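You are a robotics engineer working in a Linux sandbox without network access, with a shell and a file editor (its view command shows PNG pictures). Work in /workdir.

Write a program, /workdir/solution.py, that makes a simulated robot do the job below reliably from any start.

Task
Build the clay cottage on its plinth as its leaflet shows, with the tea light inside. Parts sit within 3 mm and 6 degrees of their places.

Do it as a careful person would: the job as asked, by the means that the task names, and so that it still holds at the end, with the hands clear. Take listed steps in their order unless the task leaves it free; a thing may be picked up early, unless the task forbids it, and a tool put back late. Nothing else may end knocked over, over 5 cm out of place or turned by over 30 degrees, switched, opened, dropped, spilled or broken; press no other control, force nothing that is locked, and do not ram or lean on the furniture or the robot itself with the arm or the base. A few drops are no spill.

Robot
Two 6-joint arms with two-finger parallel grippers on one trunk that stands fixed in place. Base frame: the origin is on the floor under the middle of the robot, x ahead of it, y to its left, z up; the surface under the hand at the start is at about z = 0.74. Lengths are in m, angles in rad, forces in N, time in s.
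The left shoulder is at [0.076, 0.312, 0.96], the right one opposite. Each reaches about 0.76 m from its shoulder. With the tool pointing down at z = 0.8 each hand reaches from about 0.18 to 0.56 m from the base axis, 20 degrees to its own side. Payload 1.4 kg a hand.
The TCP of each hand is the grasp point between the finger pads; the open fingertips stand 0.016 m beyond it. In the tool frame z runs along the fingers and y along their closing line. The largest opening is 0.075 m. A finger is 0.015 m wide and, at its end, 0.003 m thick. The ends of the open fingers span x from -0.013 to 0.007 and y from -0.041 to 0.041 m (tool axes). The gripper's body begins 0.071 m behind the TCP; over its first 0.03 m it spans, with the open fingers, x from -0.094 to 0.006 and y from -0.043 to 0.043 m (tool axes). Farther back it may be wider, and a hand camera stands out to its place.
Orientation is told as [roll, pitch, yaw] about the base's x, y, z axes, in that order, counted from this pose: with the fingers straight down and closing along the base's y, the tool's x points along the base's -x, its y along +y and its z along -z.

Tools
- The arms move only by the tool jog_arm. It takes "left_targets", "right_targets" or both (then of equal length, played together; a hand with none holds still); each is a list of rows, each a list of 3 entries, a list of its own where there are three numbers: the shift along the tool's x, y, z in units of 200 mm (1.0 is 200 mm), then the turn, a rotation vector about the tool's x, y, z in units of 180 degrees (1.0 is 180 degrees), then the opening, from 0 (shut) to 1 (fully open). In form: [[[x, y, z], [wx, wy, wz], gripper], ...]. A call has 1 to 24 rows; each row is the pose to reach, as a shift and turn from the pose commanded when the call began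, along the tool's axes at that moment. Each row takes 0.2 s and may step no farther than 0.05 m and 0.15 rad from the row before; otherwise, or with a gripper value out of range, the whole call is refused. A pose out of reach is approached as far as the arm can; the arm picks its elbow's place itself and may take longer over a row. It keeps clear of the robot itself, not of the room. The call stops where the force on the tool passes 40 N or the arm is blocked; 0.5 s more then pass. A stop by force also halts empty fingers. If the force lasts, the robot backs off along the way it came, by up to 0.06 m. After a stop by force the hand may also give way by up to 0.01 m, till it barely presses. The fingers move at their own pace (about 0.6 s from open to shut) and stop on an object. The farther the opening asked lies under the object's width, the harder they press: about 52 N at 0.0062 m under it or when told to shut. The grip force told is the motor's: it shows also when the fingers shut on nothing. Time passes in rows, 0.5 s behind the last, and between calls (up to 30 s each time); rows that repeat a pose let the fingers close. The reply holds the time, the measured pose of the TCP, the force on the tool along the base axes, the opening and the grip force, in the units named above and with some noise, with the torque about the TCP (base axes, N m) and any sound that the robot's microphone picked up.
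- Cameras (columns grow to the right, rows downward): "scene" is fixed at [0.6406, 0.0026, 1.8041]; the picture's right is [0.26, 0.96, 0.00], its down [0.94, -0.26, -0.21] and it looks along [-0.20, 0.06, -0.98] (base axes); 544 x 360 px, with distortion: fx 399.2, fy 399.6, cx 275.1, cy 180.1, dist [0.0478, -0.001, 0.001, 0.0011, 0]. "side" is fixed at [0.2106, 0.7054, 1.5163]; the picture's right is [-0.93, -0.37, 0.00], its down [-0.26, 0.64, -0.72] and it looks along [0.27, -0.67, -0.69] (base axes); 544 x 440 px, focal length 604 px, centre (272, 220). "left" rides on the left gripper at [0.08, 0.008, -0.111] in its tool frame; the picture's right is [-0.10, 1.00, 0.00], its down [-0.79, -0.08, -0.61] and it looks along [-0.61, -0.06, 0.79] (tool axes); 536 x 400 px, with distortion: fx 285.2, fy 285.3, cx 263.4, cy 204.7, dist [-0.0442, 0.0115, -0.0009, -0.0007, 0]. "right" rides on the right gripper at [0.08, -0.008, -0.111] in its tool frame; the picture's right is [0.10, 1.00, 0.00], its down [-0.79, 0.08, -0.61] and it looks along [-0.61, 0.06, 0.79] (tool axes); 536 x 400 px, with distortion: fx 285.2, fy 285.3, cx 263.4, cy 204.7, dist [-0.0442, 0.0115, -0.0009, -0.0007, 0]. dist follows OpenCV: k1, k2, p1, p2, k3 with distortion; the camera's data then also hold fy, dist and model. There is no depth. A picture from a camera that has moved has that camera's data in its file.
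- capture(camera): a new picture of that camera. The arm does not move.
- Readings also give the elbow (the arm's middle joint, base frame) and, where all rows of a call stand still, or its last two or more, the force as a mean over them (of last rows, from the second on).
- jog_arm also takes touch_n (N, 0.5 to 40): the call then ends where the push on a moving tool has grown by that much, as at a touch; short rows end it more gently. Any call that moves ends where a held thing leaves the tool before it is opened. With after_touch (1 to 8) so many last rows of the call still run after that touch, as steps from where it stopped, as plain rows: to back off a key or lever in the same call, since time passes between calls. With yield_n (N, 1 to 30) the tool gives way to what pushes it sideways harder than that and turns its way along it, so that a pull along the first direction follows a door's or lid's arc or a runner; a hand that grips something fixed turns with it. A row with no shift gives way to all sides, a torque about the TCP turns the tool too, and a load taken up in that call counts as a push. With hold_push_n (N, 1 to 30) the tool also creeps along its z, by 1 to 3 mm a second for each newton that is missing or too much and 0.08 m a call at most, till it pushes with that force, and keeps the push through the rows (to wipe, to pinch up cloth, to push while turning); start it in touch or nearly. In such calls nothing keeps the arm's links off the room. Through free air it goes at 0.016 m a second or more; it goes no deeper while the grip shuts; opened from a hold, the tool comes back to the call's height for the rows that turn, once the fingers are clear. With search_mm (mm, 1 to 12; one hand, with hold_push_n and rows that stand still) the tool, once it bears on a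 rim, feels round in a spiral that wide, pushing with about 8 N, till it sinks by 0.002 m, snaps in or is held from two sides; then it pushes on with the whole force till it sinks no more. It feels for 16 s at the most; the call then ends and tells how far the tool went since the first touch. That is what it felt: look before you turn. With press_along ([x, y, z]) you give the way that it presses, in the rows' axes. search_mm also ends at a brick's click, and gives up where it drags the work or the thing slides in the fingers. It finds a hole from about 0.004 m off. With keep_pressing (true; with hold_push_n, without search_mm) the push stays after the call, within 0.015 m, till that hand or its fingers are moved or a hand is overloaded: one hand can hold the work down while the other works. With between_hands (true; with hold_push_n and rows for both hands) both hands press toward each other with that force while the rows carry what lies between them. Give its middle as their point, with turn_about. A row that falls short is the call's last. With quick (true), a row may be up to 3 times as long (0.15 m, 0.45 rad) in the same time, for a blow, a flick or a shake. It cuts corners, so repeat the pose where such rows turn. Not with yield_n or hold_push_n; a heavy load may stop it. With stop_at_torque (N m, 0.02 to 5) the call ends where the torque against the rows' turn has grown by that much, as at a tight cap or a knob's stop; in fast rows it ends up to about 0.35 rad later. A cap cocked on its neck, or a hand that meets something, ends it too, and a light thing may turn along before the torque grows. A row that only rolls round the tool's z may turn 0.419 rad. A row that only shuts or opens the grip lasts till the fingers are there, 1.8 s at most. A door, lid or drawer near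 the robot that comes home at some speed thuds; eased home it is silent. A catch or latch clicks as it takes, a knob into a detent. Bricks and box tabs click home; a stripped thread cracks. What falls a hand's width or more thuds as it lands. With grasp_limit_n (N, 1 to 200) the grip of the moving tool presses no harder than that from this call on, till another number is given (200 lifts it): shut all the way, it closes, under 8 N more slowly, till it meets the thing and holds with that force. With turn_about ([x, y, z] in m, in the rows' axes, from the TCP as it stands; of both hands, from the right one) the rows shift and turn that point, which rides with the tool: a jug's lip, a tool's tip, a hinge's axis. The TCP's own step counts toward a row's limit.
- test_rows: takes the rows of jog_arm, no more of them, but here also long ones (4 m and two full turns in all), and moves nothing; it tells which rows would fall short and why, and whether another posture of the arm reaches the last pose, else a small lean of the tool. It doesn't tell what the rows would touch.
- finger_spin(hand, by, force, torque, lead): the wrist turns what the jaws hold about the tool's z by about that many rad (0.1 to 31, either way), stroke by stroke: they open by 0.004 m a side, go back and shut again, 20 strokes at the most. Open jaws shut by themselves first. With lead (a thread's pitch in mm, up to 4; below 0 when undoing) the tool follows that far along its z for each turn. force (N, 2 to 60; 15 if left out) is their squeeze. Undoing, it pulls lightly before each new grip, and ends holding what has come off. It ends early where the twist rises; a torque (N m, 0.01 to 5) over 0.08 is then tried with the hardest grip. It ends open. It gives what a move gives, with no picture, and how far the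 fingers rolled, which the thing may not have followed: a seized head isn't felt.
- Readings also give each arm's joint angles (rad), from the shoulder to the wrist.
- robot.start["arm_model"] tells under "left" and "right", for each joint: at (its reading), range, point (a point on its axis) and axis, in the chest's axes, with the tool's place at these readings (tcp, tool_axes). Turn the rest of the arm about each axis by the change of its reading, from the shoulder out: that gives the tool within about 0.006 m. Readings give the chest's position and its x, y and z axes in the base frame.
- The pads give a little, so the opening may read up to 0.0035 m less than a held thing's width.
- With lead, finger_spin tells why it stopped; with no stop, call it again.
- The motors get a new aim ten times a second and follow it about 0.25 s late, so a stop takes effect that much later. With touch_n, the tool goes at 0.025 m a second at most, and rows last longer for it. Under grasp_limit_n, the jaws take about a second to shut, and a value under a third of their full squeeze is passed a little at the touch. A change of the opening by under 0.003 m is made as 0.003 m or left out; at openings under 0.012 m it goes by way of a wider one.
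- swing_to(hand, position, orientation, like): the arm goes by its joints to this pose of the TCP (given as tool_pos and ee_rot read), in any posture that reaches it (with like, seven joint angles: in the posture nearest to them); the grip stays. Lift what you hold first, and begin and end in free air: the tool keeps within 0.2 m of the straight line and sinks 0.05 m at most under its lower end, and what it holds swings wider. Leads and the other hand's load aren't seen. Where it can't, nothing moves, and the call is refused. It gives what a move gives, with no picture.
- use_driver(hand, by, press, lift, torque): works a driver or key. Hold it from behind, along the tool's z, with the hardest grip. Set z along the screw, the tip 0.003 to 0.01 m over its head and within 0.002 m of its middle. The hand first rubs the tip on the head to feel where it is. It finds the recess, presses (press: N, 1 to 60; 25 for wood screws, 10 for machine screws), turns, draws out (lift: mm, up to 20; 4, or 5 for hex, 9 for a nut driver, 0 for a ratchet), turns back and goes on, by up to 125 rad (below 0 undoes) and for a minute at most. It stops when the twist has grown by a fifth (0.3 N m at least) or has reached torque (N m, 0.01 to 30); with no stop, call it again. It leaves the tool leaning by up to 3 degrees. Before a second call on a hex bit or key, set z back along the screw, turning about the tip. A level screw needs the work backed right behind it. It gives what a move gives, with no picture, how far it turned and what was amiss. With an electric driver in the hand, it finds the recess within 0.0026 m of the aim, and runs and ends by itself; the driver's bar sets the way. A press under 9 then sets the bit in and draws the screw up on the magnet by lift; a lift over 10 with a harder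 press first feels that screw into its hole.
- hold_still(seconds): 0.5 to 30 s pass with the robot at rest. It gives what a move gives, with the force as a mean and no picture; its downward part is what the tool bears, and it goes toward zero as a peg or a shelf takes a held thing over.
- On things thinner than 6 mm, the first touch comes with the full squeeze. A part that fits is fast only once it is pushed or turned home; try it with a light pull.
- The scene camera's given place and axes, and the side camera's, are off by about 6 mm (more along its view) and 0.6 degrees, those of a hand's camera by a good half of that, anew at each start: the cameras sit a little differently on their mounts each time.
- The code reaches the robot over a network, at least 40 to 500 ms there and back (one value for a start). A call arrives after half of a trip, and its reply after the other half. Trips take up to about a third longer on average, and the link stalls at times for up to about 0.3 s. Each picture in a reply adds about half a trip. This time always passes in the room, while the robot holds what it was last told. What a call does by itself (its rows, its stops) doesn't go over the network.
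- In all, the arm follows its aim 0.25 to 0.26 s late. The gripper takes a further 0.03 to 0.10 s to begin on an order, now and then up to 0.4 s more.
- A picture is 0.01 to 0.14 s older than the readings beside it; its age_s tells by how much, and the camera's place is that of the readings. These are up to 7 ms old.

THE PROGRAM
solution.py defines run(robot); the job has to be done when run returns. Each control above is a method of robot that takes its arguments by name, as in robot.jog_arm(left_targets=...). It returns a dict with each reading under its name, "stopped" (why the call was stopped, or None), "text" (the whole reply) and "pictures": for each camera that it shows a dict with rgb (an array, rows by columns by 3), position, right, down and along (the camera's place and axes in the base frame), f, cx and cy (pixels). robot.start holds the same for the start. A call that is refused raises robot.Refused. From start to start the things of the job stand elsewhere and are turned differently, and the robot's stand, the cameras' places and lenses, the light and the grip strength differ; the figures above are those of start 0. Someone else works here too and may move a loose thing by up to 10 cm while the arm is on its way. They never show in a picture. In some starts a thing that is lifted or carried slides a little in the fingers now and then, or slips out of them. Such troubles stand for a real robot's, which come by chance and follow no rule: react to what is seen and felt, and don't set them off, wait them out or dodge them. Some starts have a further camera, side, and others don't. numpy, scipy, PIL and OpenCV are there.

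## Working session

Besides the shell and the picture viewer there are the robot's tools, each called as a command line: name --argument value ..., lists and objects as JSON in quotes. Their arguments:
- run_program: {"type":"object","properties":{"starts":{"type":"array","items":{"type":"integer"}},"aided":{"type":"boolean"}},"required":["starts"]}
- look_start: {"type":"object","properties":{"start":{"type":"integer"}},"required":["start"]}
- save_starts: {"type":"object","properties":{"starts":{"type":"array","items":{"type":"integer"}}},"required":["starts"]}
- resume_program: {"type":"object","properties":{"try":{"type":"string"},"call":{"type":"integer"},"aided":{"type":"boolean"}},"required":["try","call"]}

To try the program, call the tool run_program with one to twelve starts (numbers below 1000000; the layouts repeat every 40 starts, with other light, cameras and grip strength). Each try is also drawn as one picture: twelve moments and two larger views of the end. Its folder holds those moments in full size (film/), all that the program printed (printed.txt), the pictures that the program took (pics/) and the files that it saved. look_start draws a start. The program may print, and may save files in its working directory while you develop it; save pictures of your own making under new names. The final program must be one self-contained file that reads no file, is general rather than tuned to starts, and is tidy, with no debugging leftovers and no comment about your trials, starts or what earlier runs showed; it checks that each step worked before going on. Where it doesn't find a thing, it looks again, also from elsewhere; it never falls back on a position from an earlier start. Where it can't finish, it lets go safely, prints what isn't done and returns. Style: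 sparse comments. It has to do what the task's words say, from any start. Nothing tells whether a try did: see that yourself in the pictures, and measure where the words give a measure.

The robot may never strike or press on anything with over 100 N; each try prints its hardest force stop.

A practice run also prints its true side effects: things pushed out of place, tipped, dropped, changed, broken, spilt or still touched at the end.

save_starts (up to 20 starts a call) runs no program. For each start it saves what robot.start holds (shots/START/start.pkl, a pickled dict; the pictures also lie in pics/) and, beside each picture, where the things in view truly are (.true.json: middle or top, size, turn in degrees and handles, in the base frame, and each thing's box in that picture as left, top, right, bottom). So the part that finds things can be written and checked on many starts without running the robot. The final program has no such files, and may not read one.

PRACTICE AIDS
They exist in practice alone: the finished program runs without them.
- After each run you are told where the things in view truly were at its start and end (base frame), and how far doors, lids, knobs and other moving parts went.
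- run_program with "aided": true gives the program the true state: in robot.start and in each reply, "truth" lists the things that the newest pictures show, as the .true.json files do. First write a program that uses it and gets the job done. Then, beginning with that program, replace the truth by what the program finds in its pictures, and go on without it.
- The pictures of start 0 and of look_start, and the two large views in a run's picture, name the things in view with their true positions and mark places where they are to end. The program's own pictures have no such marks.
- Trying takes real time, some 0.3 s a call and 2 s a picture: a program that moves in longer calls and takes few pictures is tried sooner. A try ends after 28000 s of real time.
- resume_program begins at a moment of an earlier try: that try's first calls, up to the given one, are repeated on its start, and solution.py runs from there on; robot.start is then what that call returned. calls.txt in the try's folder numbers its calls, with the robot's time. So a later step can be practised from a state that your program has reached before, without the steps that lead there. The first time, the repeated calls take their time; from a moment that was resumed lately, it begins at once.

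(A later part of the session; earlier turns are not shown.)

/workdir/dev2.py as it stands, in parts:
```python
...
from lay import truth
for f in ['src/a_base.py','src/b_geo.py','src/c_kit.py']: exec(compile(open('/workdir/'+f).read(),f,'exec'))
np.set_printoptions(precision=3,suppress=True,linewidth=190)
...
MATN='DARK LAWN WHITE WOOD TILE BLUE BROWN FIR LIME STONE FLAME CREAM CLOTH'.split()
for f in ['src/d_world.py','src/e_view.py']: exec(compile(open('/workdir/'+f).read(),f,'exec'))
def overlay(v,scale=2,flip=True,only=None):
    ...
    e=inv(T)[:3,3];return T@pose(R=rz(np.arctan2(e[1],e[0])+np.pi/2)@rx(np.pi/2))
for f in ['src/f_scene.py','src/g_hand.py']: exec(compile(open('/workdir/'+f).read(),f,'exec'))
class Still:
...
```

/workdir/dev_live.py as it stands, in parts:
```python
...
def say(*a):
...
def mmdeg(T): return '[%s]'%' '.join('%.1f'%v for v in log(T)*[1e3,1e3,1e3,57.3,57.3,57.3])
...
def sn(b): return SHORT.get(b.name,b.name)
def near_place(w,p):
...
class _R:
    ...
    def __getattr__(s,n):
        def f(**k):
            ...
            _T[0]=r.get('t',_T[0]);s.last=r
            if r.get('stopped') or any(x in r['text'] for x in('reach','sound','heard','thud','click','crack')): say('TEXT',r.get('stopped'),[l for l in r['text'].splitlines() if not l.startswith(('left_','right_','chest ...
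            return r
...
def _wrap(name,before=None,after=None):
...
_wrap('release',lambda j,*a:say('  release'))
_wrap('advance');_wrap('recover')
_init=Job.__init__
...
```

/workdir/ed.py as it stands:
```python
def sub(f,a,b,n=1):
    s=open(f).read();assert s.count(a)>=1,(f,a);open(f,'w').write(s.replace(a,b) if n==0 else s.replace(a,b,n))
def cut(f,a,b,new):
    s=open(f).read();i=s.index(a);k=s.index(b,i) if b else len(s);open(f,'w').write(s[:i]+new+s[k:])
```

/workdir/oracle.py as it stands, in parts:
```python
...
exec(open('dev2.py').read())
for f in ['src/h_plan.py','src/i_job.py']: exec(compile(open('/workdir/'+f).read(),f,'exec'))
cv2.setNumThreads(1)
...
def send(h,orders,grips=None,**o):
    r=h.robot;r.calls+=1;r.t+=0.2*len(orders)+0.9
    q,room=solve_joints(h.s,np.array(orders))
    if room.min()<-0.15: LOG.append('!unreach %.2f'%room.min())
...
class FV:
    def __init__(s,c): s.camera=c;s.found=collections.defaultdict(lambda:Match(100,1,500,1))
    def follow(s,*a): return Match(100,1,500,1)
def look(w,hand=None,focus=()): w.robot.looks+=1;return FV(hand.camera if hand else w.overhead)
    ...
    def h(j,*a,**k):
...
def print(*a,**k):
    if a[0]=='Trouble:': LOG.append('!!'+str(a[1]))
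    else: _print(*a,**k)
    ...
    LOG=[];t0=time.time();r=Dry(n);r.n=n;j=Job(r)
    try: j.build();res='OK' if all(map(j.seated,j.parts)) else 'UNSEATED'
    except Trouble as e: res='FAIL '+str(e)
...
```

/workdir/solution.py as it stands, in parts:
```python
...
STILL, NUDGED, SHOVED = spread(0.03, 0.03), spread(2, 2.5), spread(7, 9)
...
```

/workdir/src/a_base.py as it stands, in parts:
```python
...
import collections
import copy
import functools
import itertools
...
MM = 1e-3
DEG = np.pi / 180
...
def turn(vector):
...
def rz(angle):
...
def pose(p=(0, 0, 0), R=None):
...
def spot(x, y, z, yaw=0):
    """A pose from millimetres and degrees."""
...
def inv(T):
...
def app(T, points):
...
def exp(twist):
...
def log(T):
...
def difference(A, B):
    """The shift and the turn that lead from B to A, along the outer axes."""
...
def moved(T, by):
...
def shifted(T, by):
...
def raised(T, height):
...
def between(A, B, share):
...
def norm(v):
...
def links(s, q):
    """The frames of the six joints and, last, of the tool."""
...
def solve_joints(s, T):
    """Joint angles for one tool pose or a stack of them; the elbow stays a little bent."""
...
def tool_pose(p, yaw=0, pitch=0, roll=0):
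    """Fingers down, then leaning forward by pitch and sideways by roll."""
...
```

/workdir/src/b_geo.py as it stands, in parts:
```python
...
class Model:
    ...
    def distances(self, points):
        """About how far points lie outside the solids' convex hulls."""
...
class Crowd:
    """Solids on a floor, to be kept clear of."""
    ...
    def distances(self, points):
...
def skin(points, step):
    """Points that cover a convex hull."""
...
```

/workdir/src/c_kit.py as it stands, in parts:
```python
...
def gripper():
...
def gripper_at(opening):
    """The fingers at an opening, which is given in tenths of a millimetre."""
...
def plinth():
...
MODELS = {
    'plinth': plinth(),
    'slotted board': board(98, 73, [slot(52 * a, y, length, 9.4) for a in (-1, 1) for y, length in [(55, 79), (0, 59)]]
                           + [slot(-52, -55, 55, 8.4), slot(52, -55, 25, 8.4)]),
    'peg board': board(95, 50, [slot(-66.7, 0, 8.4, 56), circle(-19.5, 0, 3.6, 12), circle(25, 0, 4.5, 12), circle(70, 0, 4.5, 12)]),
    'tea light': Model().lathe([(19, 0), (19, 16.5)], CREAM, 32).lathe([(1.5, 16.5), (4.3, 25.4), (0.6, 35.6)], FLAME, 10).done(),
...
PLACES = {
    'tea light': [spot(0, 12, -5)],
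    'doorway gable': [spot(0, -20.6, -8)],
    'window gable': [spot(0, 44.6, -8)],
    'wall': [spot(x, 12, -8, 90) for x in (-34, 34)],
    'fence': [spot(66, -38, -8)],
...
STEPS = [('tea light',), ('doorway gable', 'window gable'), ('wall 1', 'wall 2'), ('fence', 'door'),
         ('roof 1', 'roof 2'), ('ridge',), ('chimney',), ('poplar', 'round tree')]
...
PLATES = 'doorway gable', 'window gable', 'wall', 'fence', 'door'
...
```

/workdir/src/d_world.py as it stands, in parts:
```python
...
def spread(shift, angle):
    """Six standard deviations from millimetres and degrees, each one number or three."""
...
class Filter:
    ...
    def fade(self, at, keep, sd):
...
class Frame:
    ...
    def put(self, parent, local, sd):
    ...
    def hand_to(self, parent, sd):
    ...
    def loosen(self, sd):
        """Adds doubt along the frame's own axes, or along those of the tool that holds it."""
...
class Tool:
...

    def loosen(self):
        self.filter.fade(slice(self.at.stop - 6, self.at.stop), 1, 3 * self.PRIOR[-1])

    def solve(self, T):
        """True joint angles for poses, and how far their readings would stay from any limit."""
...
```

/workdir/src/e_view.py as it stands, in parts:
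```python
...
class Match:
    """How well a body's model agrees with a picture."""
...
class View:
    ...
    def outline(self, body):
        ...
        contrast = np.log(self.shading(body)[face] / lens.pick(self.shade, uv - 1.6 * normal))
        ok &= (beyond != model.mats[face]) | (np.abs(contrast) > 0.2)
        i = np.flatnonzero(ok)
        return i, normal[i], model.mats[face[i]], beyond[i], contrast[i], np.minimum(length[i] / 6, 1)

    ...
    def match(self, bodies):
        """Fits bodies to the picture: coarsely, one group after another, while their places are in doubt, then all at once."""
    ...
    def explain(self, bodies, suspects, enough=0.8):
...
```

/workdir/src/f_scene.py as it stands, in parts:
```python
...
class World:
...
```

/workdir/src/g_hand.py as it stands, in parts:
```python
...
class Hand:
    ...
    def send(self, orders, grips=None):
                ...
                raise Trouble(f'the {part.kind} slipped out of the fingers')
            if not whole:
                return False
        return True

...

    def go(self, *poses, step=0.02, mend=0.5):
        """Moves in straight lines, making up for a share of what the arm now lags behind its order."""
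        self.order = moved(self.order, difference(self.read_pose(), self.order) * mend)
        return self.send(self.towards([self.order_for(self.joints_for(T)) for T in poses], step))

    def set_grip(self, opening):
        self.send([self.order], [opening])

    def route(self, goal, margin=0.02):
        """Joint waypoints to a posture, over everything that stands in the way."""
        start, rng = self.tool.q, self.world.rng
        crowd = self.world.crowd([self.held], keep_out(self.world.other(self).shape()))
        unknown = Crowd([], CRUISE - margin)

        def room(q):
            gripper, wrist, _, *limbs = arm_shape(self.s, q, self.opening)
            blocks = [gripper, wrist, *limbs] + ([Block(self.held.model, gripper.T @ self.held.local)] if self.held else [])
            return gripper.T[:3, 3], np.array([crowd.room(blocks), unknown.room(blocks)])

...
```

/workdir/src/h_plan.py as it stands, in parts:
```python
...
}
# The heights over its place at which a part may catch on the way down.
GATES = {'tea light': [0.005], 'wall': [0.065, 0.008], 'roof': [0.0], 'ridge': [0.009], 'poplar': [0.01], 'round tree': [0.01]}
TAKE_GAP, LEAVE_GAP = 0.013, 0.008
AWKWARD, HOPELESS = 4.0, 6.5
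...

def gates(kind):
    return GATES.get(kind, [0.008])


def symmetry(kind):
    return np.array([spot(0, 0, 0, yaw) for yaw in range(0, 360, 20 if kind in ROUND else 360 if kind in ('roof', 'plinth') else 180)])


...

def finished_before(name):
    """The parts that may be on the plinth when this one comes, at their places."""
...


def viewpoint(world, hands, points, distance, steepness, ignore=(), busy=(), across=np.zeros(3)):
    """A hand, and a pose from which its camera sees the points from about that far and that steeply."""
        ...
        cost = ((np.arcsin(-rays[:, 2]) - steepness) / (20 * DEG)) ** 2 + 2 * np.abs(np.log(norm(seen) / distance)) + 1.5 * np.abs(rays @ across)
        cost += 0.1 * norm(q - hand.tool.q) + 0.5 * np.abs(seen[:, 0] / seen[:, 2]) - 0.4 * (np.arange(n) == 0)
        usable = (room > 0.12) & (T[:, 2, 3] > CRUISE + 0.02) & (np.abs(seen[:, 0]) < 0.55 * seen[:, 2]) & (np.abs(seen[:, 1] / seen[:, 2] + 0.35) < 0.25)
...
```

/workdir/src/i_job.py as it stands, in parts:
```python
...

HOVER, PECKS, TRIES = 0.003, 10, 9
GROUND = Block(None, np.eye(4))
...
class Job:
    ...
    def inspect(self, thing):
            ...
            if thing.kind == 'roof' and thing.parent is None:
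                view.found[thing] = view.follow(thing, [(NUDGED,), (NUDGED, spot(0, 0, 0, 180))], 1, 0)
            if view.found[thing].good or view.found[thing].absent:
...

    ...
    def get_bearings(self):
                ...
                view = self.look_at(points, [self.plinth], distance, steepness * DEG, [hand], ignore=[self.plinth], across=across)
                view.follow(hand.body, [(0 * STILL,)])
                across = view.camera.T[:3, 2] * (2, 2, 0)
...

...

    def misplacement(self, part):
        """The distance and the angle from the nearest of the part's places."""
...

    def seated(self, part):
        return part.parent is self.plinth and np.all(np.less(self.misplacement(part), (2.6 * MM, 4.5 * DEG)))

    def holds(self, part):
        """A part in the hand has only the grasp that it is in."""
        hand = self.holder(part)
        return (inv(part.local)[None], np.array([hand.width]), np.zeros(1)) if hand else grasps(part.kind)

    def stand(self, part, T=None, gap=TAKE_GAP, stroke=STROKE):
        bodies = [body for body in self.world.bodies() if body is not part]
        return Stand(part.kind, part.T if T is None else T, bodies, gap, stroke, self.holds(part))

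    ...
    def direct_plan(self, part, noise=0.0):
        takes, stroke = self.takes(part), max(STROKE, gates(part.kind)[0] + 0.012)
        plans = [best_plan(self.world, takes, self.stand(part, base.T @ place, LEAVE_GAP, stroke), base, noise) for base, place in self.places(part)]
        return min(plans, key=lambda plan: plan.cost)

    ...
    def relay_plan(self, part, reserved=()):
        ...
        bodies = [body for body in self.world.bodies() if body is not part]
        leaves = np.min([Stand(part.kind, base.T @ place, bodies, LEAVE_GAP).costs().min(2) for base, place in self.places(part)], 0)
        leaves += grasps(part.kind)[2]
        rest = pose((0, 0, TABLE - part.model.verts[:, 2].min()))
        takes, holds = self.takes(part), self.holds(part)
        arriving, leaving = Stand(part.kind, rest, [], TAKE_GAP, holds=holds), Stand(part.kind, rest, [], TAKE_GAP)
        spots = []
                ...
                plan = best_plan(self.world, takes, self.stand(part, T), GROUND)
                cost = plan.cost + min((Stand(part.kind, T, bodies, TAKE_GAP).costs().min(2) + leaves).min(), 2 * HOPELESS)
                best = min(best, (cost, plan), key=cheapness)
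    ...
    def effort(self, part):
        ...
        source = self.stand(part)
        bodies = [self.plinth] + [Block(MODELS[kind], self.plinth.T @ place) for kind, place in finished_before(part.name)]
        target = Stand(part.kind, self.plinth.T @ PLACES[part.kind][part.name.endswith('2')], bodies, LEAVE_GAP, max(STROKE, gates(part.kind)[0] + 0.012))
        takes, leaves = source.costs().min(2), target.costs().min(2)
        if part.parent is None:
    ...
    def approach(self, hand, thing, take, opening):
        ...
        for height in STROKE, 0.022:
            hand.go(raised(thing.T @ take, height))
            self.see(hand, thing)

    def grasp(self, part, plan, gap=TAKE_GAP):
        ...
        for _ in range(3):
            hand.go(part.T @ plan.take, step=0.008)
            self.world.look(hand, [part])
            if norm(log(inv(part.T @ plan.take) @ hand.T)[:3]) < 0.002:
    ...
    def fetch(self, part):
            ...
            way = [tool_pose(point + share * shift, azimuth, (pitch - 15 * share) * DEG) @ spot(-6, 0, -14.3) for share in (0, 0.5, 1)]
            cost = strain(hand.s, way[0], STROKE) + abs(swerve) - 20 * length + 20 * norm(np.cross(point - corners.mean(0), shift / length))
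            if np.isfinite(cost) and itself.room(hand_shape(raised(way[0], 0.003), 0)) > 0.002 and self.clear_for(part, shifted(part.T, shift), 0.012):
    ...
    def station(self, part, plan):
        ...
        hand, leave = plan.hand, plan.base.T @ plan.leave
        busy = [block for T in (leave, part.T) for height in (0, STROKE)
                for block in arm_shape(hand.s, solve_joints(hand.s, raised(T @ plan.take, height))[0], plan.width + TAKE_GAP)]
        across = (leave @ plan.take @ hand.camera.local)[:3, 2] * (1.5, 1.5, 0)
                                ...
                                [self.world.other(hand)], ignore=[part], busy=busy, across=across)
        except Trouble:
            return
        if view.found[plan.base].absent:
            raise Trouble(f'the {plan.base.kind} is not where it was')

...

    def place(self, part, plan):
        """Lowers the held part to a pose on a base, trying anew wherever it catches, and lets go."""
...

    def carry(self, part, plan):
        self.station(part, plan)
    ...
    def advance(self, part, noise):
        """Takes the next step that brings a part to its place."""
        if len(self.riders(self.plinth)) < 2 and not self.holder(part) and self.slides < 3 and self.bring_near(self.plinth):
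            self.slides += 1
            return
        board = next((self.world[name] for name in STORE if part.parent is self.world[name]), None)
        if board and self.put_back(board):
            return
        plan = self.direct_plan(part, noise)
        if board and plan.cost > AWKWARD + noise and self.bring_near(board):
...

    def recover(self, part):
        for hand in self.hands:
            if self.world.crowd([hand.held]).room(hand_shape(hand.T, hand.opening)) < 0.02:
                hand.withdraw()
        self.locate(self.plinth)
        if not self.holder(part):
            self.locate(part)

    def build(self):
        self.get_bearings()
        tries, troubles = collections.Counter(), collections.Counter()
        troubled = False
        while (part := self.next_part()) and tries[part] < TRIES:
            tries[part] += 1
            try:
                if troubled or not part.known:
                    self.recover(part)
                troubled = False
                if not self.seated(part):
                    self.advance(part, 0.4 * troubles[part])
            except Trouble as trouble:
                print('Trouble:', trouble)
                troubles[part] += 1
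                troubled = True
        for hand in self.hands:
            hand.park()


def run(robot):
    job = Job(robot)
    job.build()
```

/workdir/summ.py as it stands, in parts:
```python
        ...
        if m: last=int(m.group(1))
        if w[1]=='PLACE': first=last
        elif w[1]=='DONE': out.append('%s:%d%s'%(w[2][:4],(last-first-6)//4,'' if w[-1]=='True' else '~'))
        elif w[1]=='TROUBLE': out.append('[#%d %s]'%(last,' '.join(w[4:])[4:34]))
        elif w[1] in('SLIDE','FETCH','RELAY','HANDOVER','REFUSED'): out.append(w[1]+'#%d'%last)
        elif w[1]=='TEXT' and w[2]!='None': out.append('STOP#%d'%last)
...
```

View /tmp/a.png

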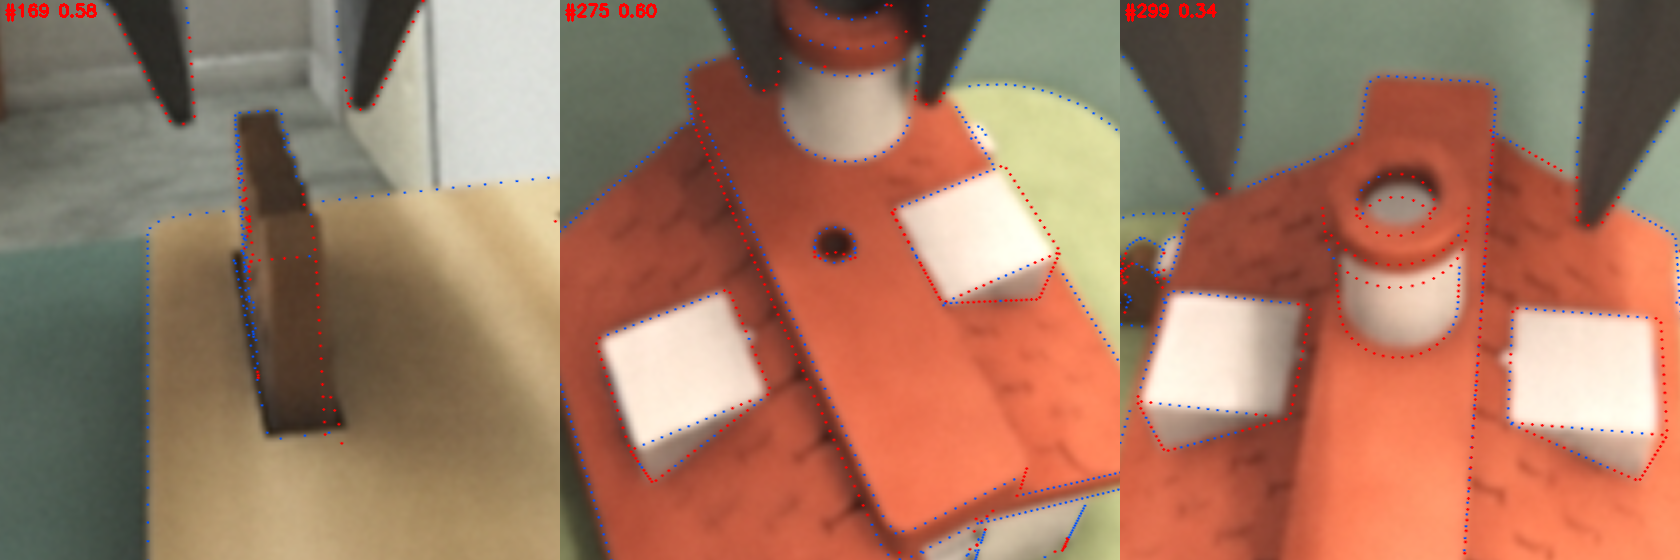

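```bash
cd /workdir; python3 - <<'E'
from ed import *
f='src/e_view.py'
sub(f,"contrast[i], np.minimum(length[i] / 6, 1)","contrast[i], np.minimum(length[i] / 6, 1) * np.where(crease[i], 0.6, 1)")
sub(f,"        ok &= (beyond != model.mats[face]) | (np.abs(contrast) > 0.2)\n","        crease = beyond == model.mats[face]\n        ok &= ~crease | (np.abs(contrast) > 0.2)\n")
f='src/d_world.py'
sub(f,'''    def loosen(self):
        self.filter.fade(slice(self.at.stop - 6, self.at.stop), 1, 3 * self.PRIOR[-1])''','''    def loosen(self, times=3):
        self.filter.fade(slice(self.at.stop - 6, self.at.stop), 1, times * self.PRIOR[-1])''')
f='src/g_hand.py'
sub(f,'''            if not whole:
                return False
        return True''','''            if 'other arm' in reply['text'] or reply['stopped']:
                raise Trouble(f'the {self.side} arm was stopped')
            if not whole:
                return False
        return True''')
cut(f,'    def go(self','    def set_grip','''    def go(self, *poses, step=0.02, mend=0.5):
        """Moves in straight lines. Starting in free air, it can make up for a share of what the arm lags behind its order."""
        self.order = moved(self.order, (difference(self.read_pose(), self.order) * mend).clip(-spread(3, 1), spread(3, 1)))
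        return self.send(self.towards([self.order_for(self.joints_for(T)) for T in poses], step))

    def lower(self, T, step=0.02):
        """Goes down through what should be free air, a short way at a time."""
        start = self.T
        count = int((start[2, 3] - T[2, 3]) / 0.026) + 1 if start[2, 3] > T[2, 3] else 1
        for k in range(count):
            goal = between(start, T, (k + 1) / count)
            self.go(goal, step=step, mend=0 if k else 0.5)
            if self.T[2, 3] > goal[2, 3] + 0.008:
                self.go(raised(self.T, 0.01), mend=0)
                raise Trouble(f'the {self.side} hand came down on something')

''')
f='src/h_plan.py'
cut(f,"# The heights over its place","TAKE_GAP,",'''# Where a part may catch on its way down: the height over its place, how far it is tipped lengthwise and
# crosswise so that one corner goes in first, and how far it is then swept both ways. Millimetres and degrees.
Gate = collections.namedtuple('Gate', 'height tip lean along across', defaults=(0, 0, 0, 0))
GATES = {
    'tea light': [Gate(5, 4, 0, 3.5, 0)],
    'doorway gable': [Gate(8, 2, 4, 3.5, 3.5)],
    'window gable': [Gate(8, 2, 4, 3.5, 3.5)],
    'wall': [Gate(65, 8, 0, 1.2, 0), Gate(8, 0, 4, 0, 3.5)],
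    'fence': [Gate(8, 2.5, 4, 3.5, 3.5)],
    'door': [Gate(8, 5, 4, 3, 3.5)],
    'roof': [Gate(0, along=2.5)],
    'ridge': [Gate(9)],
    'chimney': [Gate(8)],
    'poplar': [Gate(10)],
    'round tree': [Gate(10)],
}
''')
cut(f,"def gates(kind):","def symmetry",'''def stroke_of(kind):
    return max(STROKE, (GATES[kind][0].height + 14) * MM)


def way_in(kind, gate, a, b):
    """Poses relative to a part's place that lead it through a gate, with the corner on the sides a and b ahead."""
    u, v = -2.5 * (gate.along > 0), -2.5 * (gate.across > 0)
    if gate.tip or gate.lean:
        way = [(u, v, 3, 1), (u, v, -5, 1), (u, gate.across, -6, 1), (gate.along, gate.across / 3, -8, 1), (gate.along / 2, 0, -14, 0.7), (0, 0, -20, 0)]
    else:
        way = [(u, v, 3, 0), (u, v, -20, 0), (gate.along, 0, -20, 0)]
    verts = MODELS[kind].verts
    corner = pose(verts[verts[:, 2] < 1e-6].max(0) * (a, b, 0))
    return [spot(a * u, b * v, max(gate.height + z, -4)) @ corner @ pose(R=turn(np.array([-b * gate.lean, a * gate.tip, 0]) * tilt * DEG)) @ inv(corner)
            for u, v, z, tilt in way]


''')
f='src/i_job.py'
sub(f,"HOVER, PECKS, TRIES = 0.003, 10, 9","PECKS, TRIES = 7, 9")
sub(f,"view.found[thing] = view.follow(thing, [(NUDGED,), (NUDGED, spot(0, 0, 0, 180))], 1, 0)","""flip = functools.partial(thing.put, None, thing.T @ spot(0, 0, 0, 180), NUDGED * (1, 1, 0.2, 0.1, 0.1, 1))
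                view.explain([thing], [([thing], [(0, flip)])], 1)""")
sub(f,"view.follow(hand.body, [(0 * STILL,)])","view.match([hand.body])")
cut(f,"    def misplacement(self, part):","    def holds(",'''    def seated(self, part):
        """Whether the part is at one of its places, with something to spare."""
        if part.parent is not self.plinth:
            return False
        error, middle = inv(self.world.socket(part)) @ part.local, part.model.middle * (0, 0, 1)
        return norm(app(error, middle) - middle) < 2.6 * MM and norm(log(error)[3:]) < 4.5 * DEG

    def gables(self):
        return [part for part in self.riders(self.plinth) if 'gable' in part.kind]

''')
sub(f,"return Stand(part.kind, part.T if","return Stand(self.hands, part.kind, part.T if")
sub(f,'''        takes, stroke = self.takes(part), max(STROKE, gates(part.kind)[0] + 0.012)
        plans = [best_plan(self.world, takes, self.stand(part, base.T @ place, LEAVE_GAP, stroke), base, noise) for base, place in self.places(part)]
''','''        takes = self.takes(part)
        plans = [best_plan(self.world, takes, self.stand(part, base.T @ place, LEAVE_GAP, stroke_of(part.kind)), base, noise)
                 for base, place in self.places(part)]
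''')
sub(f,'''        leaves = np.min([Stand(part.kind, base.T @ place, bodies, LEAVE_GAP).costs().min(2) for base, place in self.places(part)], 0)
        leaves += grasps(part.kind)[2]
''','''        stand = functools.partial(Stand, self.hands, part.kind)
        leaves = np.min([stand(base.T @ place, bodies, LEAVE_GAP, stroke_of(part.kind)).costs().min(2) for base, place in self.places(part)], 0)
        leaves += grasps(part.kind)[2]
''')
sub(f,"Stand(part.kind, rest, [], TAKE_GAP, holds=holds), Stand(part.kind, rest, [], TAKE_GAP)","stand(rest, [], TAKE_GAP, holds=holds), stand(rest, [], TAKE_GAP)")
sub(f,"(Stand(part.kind, T, bodies, TAKE_GAP).costs()","(stand(T, bodies, TAKE_GAP).costs()")
sub(f,'''        bodies = [self.plinth] + [Block(MODELS[kind], self.plinth.T @ place) for kind, place in finished_before(part.name)]
        target = Stand(part.kind, self.plinth.T @ PLACES[part.kind][part.name.endswith('2')], bodies, LEAVE_GAP, max(STROKE, gates(part.kind)[0] + 0.012))
''','''        free = PLACES[part.kind] if part.kind == 'chimney' else [place for _, place in self.places(part)]
        place = free[-part.name.endswith('2')]
        bodies = [self.plinth] + [Block(MODELS[kind], self.plinth.T @ other) for kind, other in finished_before(part.kind) if other is not place]
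        target = Stand(self.hands, part.kind, self.plinth.T @ place, bodies, LEAVE_GAP, stroke_of(part.kind))
''')
cut('src/h_plan.py','def finished_before','def viewpoint','''def finished_before(kind):
    """The kinds and places of the parts that may be on the plinth when one of this kind comes."""
    kinds = [dict.fromkeys(name.rstrip(' 12') for name in step) for step in STEPS]
    last = next(k for k, step in enumerate(kinds) if kind in step)
    return [(other, place) for step in kinds[:last + 1] for other in step for place in PLACES[other]]


''')
sub(f,"            hand.go(raised(thing.T @ take, height))\n","            hand.lower(raised(thing.T @ take, height))\n")
sub(f,"            hand.go(part.T @ plan.take, step=0.008)\n","            hand.lower(part.T @ plan.take, 0.008)\n")
sub(f,"cost = strain(hand.s, way[0], STROKE)","cost = strain(hand, way[0], STROKE)")
sub(f,'''for height in (0, STROKE)
                for block in arm_shape(hand.s, solve_joints(hand.s, raised(T @ plan.take, height))[0], plan.width + TAKE_GAP)]''','''for height in (0, 0.04, 0.08)
                for block in arm_shape(hand.s, solve_joints(hand.s, raised(T @ plan.take, height)), plan.width + TAKE_GAP)]''')
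cut(f,"    def place(self, part, plan):","    def carry(",'''    def ways_in(self, part, plan, gate):
        """The ways through a gate, those with the most room for the hand, the arm and the part first."""
        hand, leave, options = plan.hand, plan.base.T @ plan.leave, []
        crowd = Crowd([body for body in self.world.bodies() if body is not part and body is not self.plinth], 0)
        for a, b in itertools.product((1, -1) if gate.tip else (1,), (1, -1) if gate.lean else (1,)):
            way = way_in(part.kind, gate, a, b)
            poses = leave @ np.array(way[:4])
            tools = poses @ inv(part.local)
            room = crowd.room([block for T in tools for block in hand_shape(T, hand.opening)])
            beside = crowd.room([Block(part.model, T) for T in poses])
            options.append((np.exp(-room / 0.002) + np.exp(-hand.tool.solve(tools)[1].min() / 0.04) - 100 * min(beside, 0.003), way))
        return [way for cost, way in sorted(options, key=cheapness) if cost < min(options, key=cheapness)[0] + 0.3]

    def watch(self, plan, *focus):
        views = [self.world.look(hand, [self.plinth, *focus]) for hand in (self.world.other(plan.hand), plan.hand)]
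        if all(view.found[plan.base].absent for view in views):
            raise Trouble(f'the {plan.base.kind} is not where it was')
        return views

    def insert(self, part, plan, gate):
        """Leads the held part through a gate, trying anew wherever it catches."""
        hand, ways = plan.hand, self.ways_in(part, plan, gate)

        def goal(offset):
            return plan.base.T @ plan.leave @ offset @ inv(part.local)

        for peck in range(PECKS):
            aside = exp(self.world.rng.normal(0, spread(0.6, 0.4) * LEVEL) * (peck > 1))
            hover, *way = aside @ np.array(ways[peck % len(ways)])
            if peck:
                hand.go(goal(raised(hover, 0.004)), step=0.008, mend=0)
            hand.lower(goal(hover), 0.008)
            self.watch(plan)
            hand.go(*map(goal, [hover, *way]), step=0.0025)
            part.loosen(PUSHED / 2)
            hand.tool.loosen(0.7)
            self.watch(plan)
            if (inv(plan.base.T @ plan.leave) @ part.T)[2, 3] < max(gate.height - 9, 2.5) * MM:
                return
        hand.go(goal(pose((0, 0, stroke_of(part.kind)))), step=0.008, mend=0)
        raise Trouble(f'the {part.kind} does not go into its place')

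    def place(self, part, plan):
        """Brings the held part to a pose on a base, lets go, and sees that it stays there."""
        hand, base = plan.hand, plan.base
        gates = [Gate(0)] if base is GROUND else GATES[part.kind]
        entry = plan.leave @ spot(0, 0, gates[0].height + 15)
        hand.reach(hand.over(base.T @ entry @ inv(part.local), 0.006))
        if not any(self.watch(plan, base)[0].found[thing].good for thing in (base, part)):
            self.station(part, plan)
        hand.lower(base.T @ entry @ inv(part.local))
        self.watch(plan)
        for gate in gates:
            self.insert(part, plan, gate)
        part.hand_to(None if base is GROUND else self.plinth, spread(0.7, 1))
        if base is self.plinth and part.kind not in ('roof', 'ridge'):
            part.put(base, self.world.socket(part), ON_PLINTH)
        hand.held = None
        self.release(hand, hand.width, part)
        if not any(view.found[part].good for view in self.watch(plan, part, *self.gables())):
            self.locate(part)

    def straighten(self, part, noise):
        """Pushes a plate that leans in its groove upright, with the shut fingertips. Returns whether there was a way."""
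        upright = self.plinth.T @ self.world.socket(part)
        error = inv(upright) @ part.T
        if part.kind not in PLATES or norm(error[:3, 3]) > 0.003 or abs(error[1, 2]) < 0.03:
            return False
        out, options = np.sign(error[1, 2]) * upright[:3, 1], []
        itself, leaning, others = Crowd([Block(part.model, upright)], 0), Crowd([part], 0), self.world.crowd([part])
        for _ in range(500):
            x, z, yaw, pitch = self.world.rng.uniform((-0.4, 0.45, -np.pi, -0.9), (0.4, 0.75, np.pi, 0.9))
            aim = app(upright, part.model.verts.max(0) * (x, 0, z))
            T = tool_pose(aim + 0.015 * out, yaw, pitch) @ spot(0, 0, -14)
            options += [(strain(hand, T, STROKE) + abs(x) + self.world.rng.uniform(0, noise), hand, T) for hand in self.hands]
        for cost, hand, T in sorted(options, key=cheapness):
            for _ in range(4):
                T = shifted(T, -out * itself.room(hand_shape(T, 0)))
            start, end = shifted(T, 0.014 * out), shifted(T, -0.001 * out)
            way_down = [block for height in (0, 0.015, 0.03, STROKE) for block in hand_shape(raised(start, height), 0)]
            tips = app(T, gripper_at(0).skin[gripper_at(0).skin[:, 2] > 0])
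            if np.isfinite(cost) and itself.distances(tips).min() < 0.001 and leaning.room(way_down) > 0.003:
                if others.room(way_down + hand_shape(end, 0)) > 0.004:
                    break
        else:
            return False
        start, end = inv(self.plinth.T) @ start, inv(self.plinth.T) @ end
        self.approach(hand, self.plinth, start, 0)
        hand.lower(self.plinth.T @ start, 0.008)
        self.world.look(hand, [self.plinth])
        hand.go(self.plinth.T @ end, step=0.0025)
        hand.go(self.plinth.T @ start, step=0.008, mend=0)
        hand.withdraw()
        self.locate(part)
        return True

''')
sub(f,'''        """Takes the next step that brings a part to its place."""
''','''        """Takes the next step that brings a part to its place."""
        if part.parent is self.plinth:
            self.locate(part)
            if self.seated(part) or part.parent is self.plinth and self.straighten(part, noise):
                return
            if self.covered(part):
                raise Trouble(f'the {part.kind} is askew under other parts')
''')
sub(f,'''    def gables(self):''','''    def covered(self, part):
        """Whether a part of a later step rests on this one or shuts it in."""
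        over = {'tea light': 'roof', 'doorway gable': 'roof', 'window gable': 'roof', 'wall': 'roof', 'roof': 'ridge', 'ridge': 'chimney'}
        return any(other.kind == over.get(part.kind) for other in self.riders(self.plinth))

    def gables(self):''')
cut(f,"    def recover(self, part):",None,'''    def recover(self, part):
        for hand in self.hands:
            if self.world.crowd([hand.held]).room(hand_shape(hand.T, hand.opening)) < 0.02:
                hand.withdraw()
        self.locate(self.plinth)
        if not self.holder(part):
            self.locate(part)

    def review(self):
        """Looks at the cottage from all round, and searches for any part that doesn't show where it should."""
        riders, views = self.riders(self.plinth), []
        for angle in 45, 135, 225, 315:
            points = app(self.plinth.T, np.array([[0, 12, 40], [60, 0, 20], [-60, 0, 20]]) * MM)
            views.append(self.look_at(points, [self.plinth, *riders], 0.27, 40 * DEG, ignore=riders, towards=self.plinth.T[:3, :3] @ rz(angle * DEG)[0]))
        for part in riders:
            if any(view.found[part].absent for view in views) and not any(view.found[part].good for view in views):
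                self.locate(part)

    def build(self):
        tries, troubles = collections.Counter(), collections.Counter()
        troubled = reviewed = False
        while (part := self.next_part()) or not reviewed:
            tries[part] += 1
            if tries[part] > TRIES:
                return
            try:
                if troubled or part and not part.known:
                    self.recover(part or self.plinth)
                troubled, reviewed = False, not part
                if not part:
                    self.review()
                elif not self.seated(part):
                    self.advance(part, 0.4 * troubles[part])
            except Trouble as trouble:
                print(f'Trying again: {trouble}.')
                troubles[part] += 1
                troubled = True

    def finish(self):
        """Sets down whatever is still held, takes the hands away and reports."""
        for hand in self.hands * 3:
            with contextlib.suppress(Trouble):
                if hand.held:
                    self.carry(hand.held, self.relay_plan(hand.held, anywhere=True))
                hand.park()
        missing = [part.name for part in self.parts if not self.seated(part)]
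        print('Not in place: ' + ', '.join(missing) + '.' if missing else 'The cottage is built.')


def run(robot):
    job = Job(robot)
    for _ in range(3):
        try:
            job.get_bearings()
        except Trouble as trouble:
            print(f'Looking again: {trouble}.')
        else:
            job.build()
            break
    job.finish()
''')
sub(f,"self.relay_plan(hand.held, anywhere=True)","self.relay_plan(hand.held)")
sub('src/a_base.py','import copy\n','import contextlib\nimport copy\n')
f='src/h_plan.py'
sub(f,"busy=(), across=np.zeros(3)):","busy=(), across=np.zeros(3), towards=np.zeros(3)):")
sub(f,"        cost += 0.1 * norm(q - hand.tool.q)","        cost += 2 * (norm(towards) - rays @ towards) + 0.1 * norm(q - hand.tool.q)")
f='oracle.py'
sub(f,"q,room=solve_joints(h.s,np.array(orders))","q,room=h.tool.solve(np.array(orders))")
sub(f,"Match(100,1,500,1))\n    def follow(s,*a): return Match(100,1,500,1)","Match(100,50,1,500,1))\n    def match(s,*a): pass\n    def explain(s,*a): pass")
sub(f,"if a[0]=='Trouble:': LOG.append('!!'+str(a[1]))","if str(a[0]).startswith('Trying'): LOG.append('!!'+a[0][14:])")
sub(f,"try: j.build();","try: j.get_bearings();j.build();")
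E
./mk.sh; (timeout 550 python3 oracle.py '[38,28]' > /tmp/o1.txt 2>&1 &) ; timeout 550 python3 oracle.py '[39,4]'; sleep 20; cat /tmp/o1.txt
```

```text
39 OK cpu 119 sim 842 looks 266 calls 342 SLIDE plin [-60, -21] 1 plih:L0.1/8 teat:L0.1/8 SLIDE slot [-59, -11] 0 wal1:L1.1/15 dooe:L0.2/8 wine:L0.3/23 SLIDE slot [44, 9] 0 wal1:L0.9/7 wal1:L2.2/30 wal2:L2.2/30 fene:L1.8/45 door:L0.4/0 RELAY (NOWATCH) (w42,20) roo1:R3.8/53 roo1:R0.7/0>35 FETCH roo2:R0.9/38>3 ride:R1.1/8 chiy:R0.4/7>8 roue:R0.5/-8 popr:R0.3/0
4 OK cpu 79 sim 746 looks 230 calls 282 teat:L0.1/8 wine:L0.1/7>8 dooe:L0.1/8 wal2:L2.2/30 wal1:L2.1/30 door:L0.5/0 fene:L1.3/-7>-8 roo1:L1.1/15>50 roo2:R2.6/30>24 ride:R1.5/15 chiy:R0.6/22>23 (NOWATCH) (NOWATCH) (NOWATCH) roue:L3.0/53 popr:R0.3/0
38 OK cpu 113 sim 779 looks 246 calls 301 teat:L0.1/8 dooe:L0.1/8 wine:L0.1/7>8 wal1:L2.2/30 wal2:L2.2/30 fene:L0.5/0 door:L0.4/0 roo2:R0.6/-8>28 RELAY roo1:R0.1/8 roo1:L0.8/23>-13 (NOWATCH) (NOWATCH) (w49,33) ride:L1.1/8 !unreach -1.16 chiy:R0.5/15 (w42,31) popr:R0.7/0 (NOWATCH) (NOWATCH) (NOWATCH) roue:L1.0/37>38
```

```bash
cd /workdir; python3 - <<'E'
from ed import *
f='src/g_hand.py'
sub(f,'''            return gripper.T[:3, 3], np.array([crowd.room(blocks), unknown.room(blocks)])''','''            ahead = app(inv(links(self.s, q)[0]) @ gripper.T, (-0.044, 0, -0.1663))[0]
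            return gripper.T[:3, 3], np.array([min(crowd.room(blocks), ahead - 0.04), unknown.room(blocks)])''')
f='src/i_job.py'
sub(f,'''        except Trouble:
            return
        if view.found[plan.base].absent:''','''        except Trouble:
            self.world.other(hand).park()
            return
        if view.found[plan.base].absent:''')
f='dev_live.py'
sub(f,"_wrap('advance');","""_wrap('insert',lambda j,p,plan,g:(say('INSERT',p.name,g.height),setattr(j,'n0',_N[0])),lambda j,r,p,plan,g:say('IN',sn(p),g.height,(_N[0]-j.n0)//4))
_wrap('straighten',lambda j,p,n:(setattr(j,'focus',p),setattr(j,'plan',None),say('STRAIGHTEN',p.name,mmdeg(near_place(j.world,p)))),lambda j,r,p,n:say('  straightened',r,mmdeg(near_place(j.world,p))))
_wrap('review',lambda j:(setattr(j,'plan',None),say('REVIEW')),lambda j,r:[say('  final',p.name,mmdeg(near_place(j.world,p))) for p in j.parts if p.known])
_wrap('advance');""")
sub(f,"for x in('reach','sound'","for x in('reach','left the','slip','sound'")
f='summ.py'
cut(f,"        if w[1]=='PLACE'","        elif w[1]=='TROUBLE'","""        if w[1]=='IN': out.append('%s%s'%(w[2],'' if w[4]=='1' else ':'+w[4]))
        elif w[1]=='DONE' and w[-1]!='True': out.append('~')
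""")
sub(f,"'HANDOVER',","'STRAIGHTEN',")
E
./mk.sh dev_live.py; grep -n "tool.*0.044\|0.1663" src/*.py; timeout 500 python3 oracle.py '[38]'; cat /tmp/o1.txt
```

```text
src/a_base.py:136:    return frames + [T @ pose((0.044, -0.1663 * s, 0), rx(s * np.pi / 2))]
src/a_base.py:142:    wrist = T[..., :3, 3] - R @ (0.044, 0, 0.1663) - shoulder(s)
src/g_hand.py:145:            ahead = app(inv(links(self.s, q)[0]) @ gripper.T, (-0.044, 0, -0.1663))[0]
38 OK cpu 106 sim 774 looks 246 calls 300 teat:L0.1/8 dooe:L0.1/8 wine:L0.1/7>8 wal1:L2.2/30 wal2:L2.2/30 fene:L0.5/0 door:L0.4/0 roo2:R0.6/-8>28 RELAY roo1:R0.1/8 roo1:L0.8/23>-13 (NOWATCH) (NOWATCH) (w49,33) ride:L1.1/8 chiy:R0.5/15 (w46,39) popr:R0.7/0 (NOWATCH) (NOWATCH) (NOWATCH) roue:L1.0/37>38
38 OK cpu 113 sim 779 looks 246 calls 301 teat:L0.1/8 dooe:L0.1/8 wine:L0.1/7>8 wal1:L2.2/30 wal2:L2.2/30 fene:L0.5/0 door:L0.4/0 roo2:R0.6/-8>28 RELAY roo1:R0.1/8 roo1:L0.8/23>-13 (NOWATCH) (NOWATCH) (w49,33) ride:L1.1/8 !unreach -1.16 chiy:R0.5/15 (w42,31) popr:R0.7/0 (NOWATCH) (NOWATCH) (NOWATCH) roue:L1.0/37>38
28 OK cpu 120 sim 912 looks 282 calls 369 RELAY teat:L0.1/8 SLIDE plin [-146, 34] -26 plih:R0.2/23 teat:L0.1/8 wine:R2.9/60 SLIDE slot [-92, 7] 0 door:L1.3/8 dooe:L0.3/7>8 wal2:L2.2/30 wal1:L2.1/30 SLIDE slot [77, -6] 0 door:L1.2/8 door:L0.4/0 fene:L0.9/22>23 roo2:R0.6/23>-13 FETCH RELAY roo1:R3.5/38 roo1:R0.6/38>3 ride:R1.1/8 chiy:R0.4/7>8 popr:R0.3/0 roue:R0.5/8
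```

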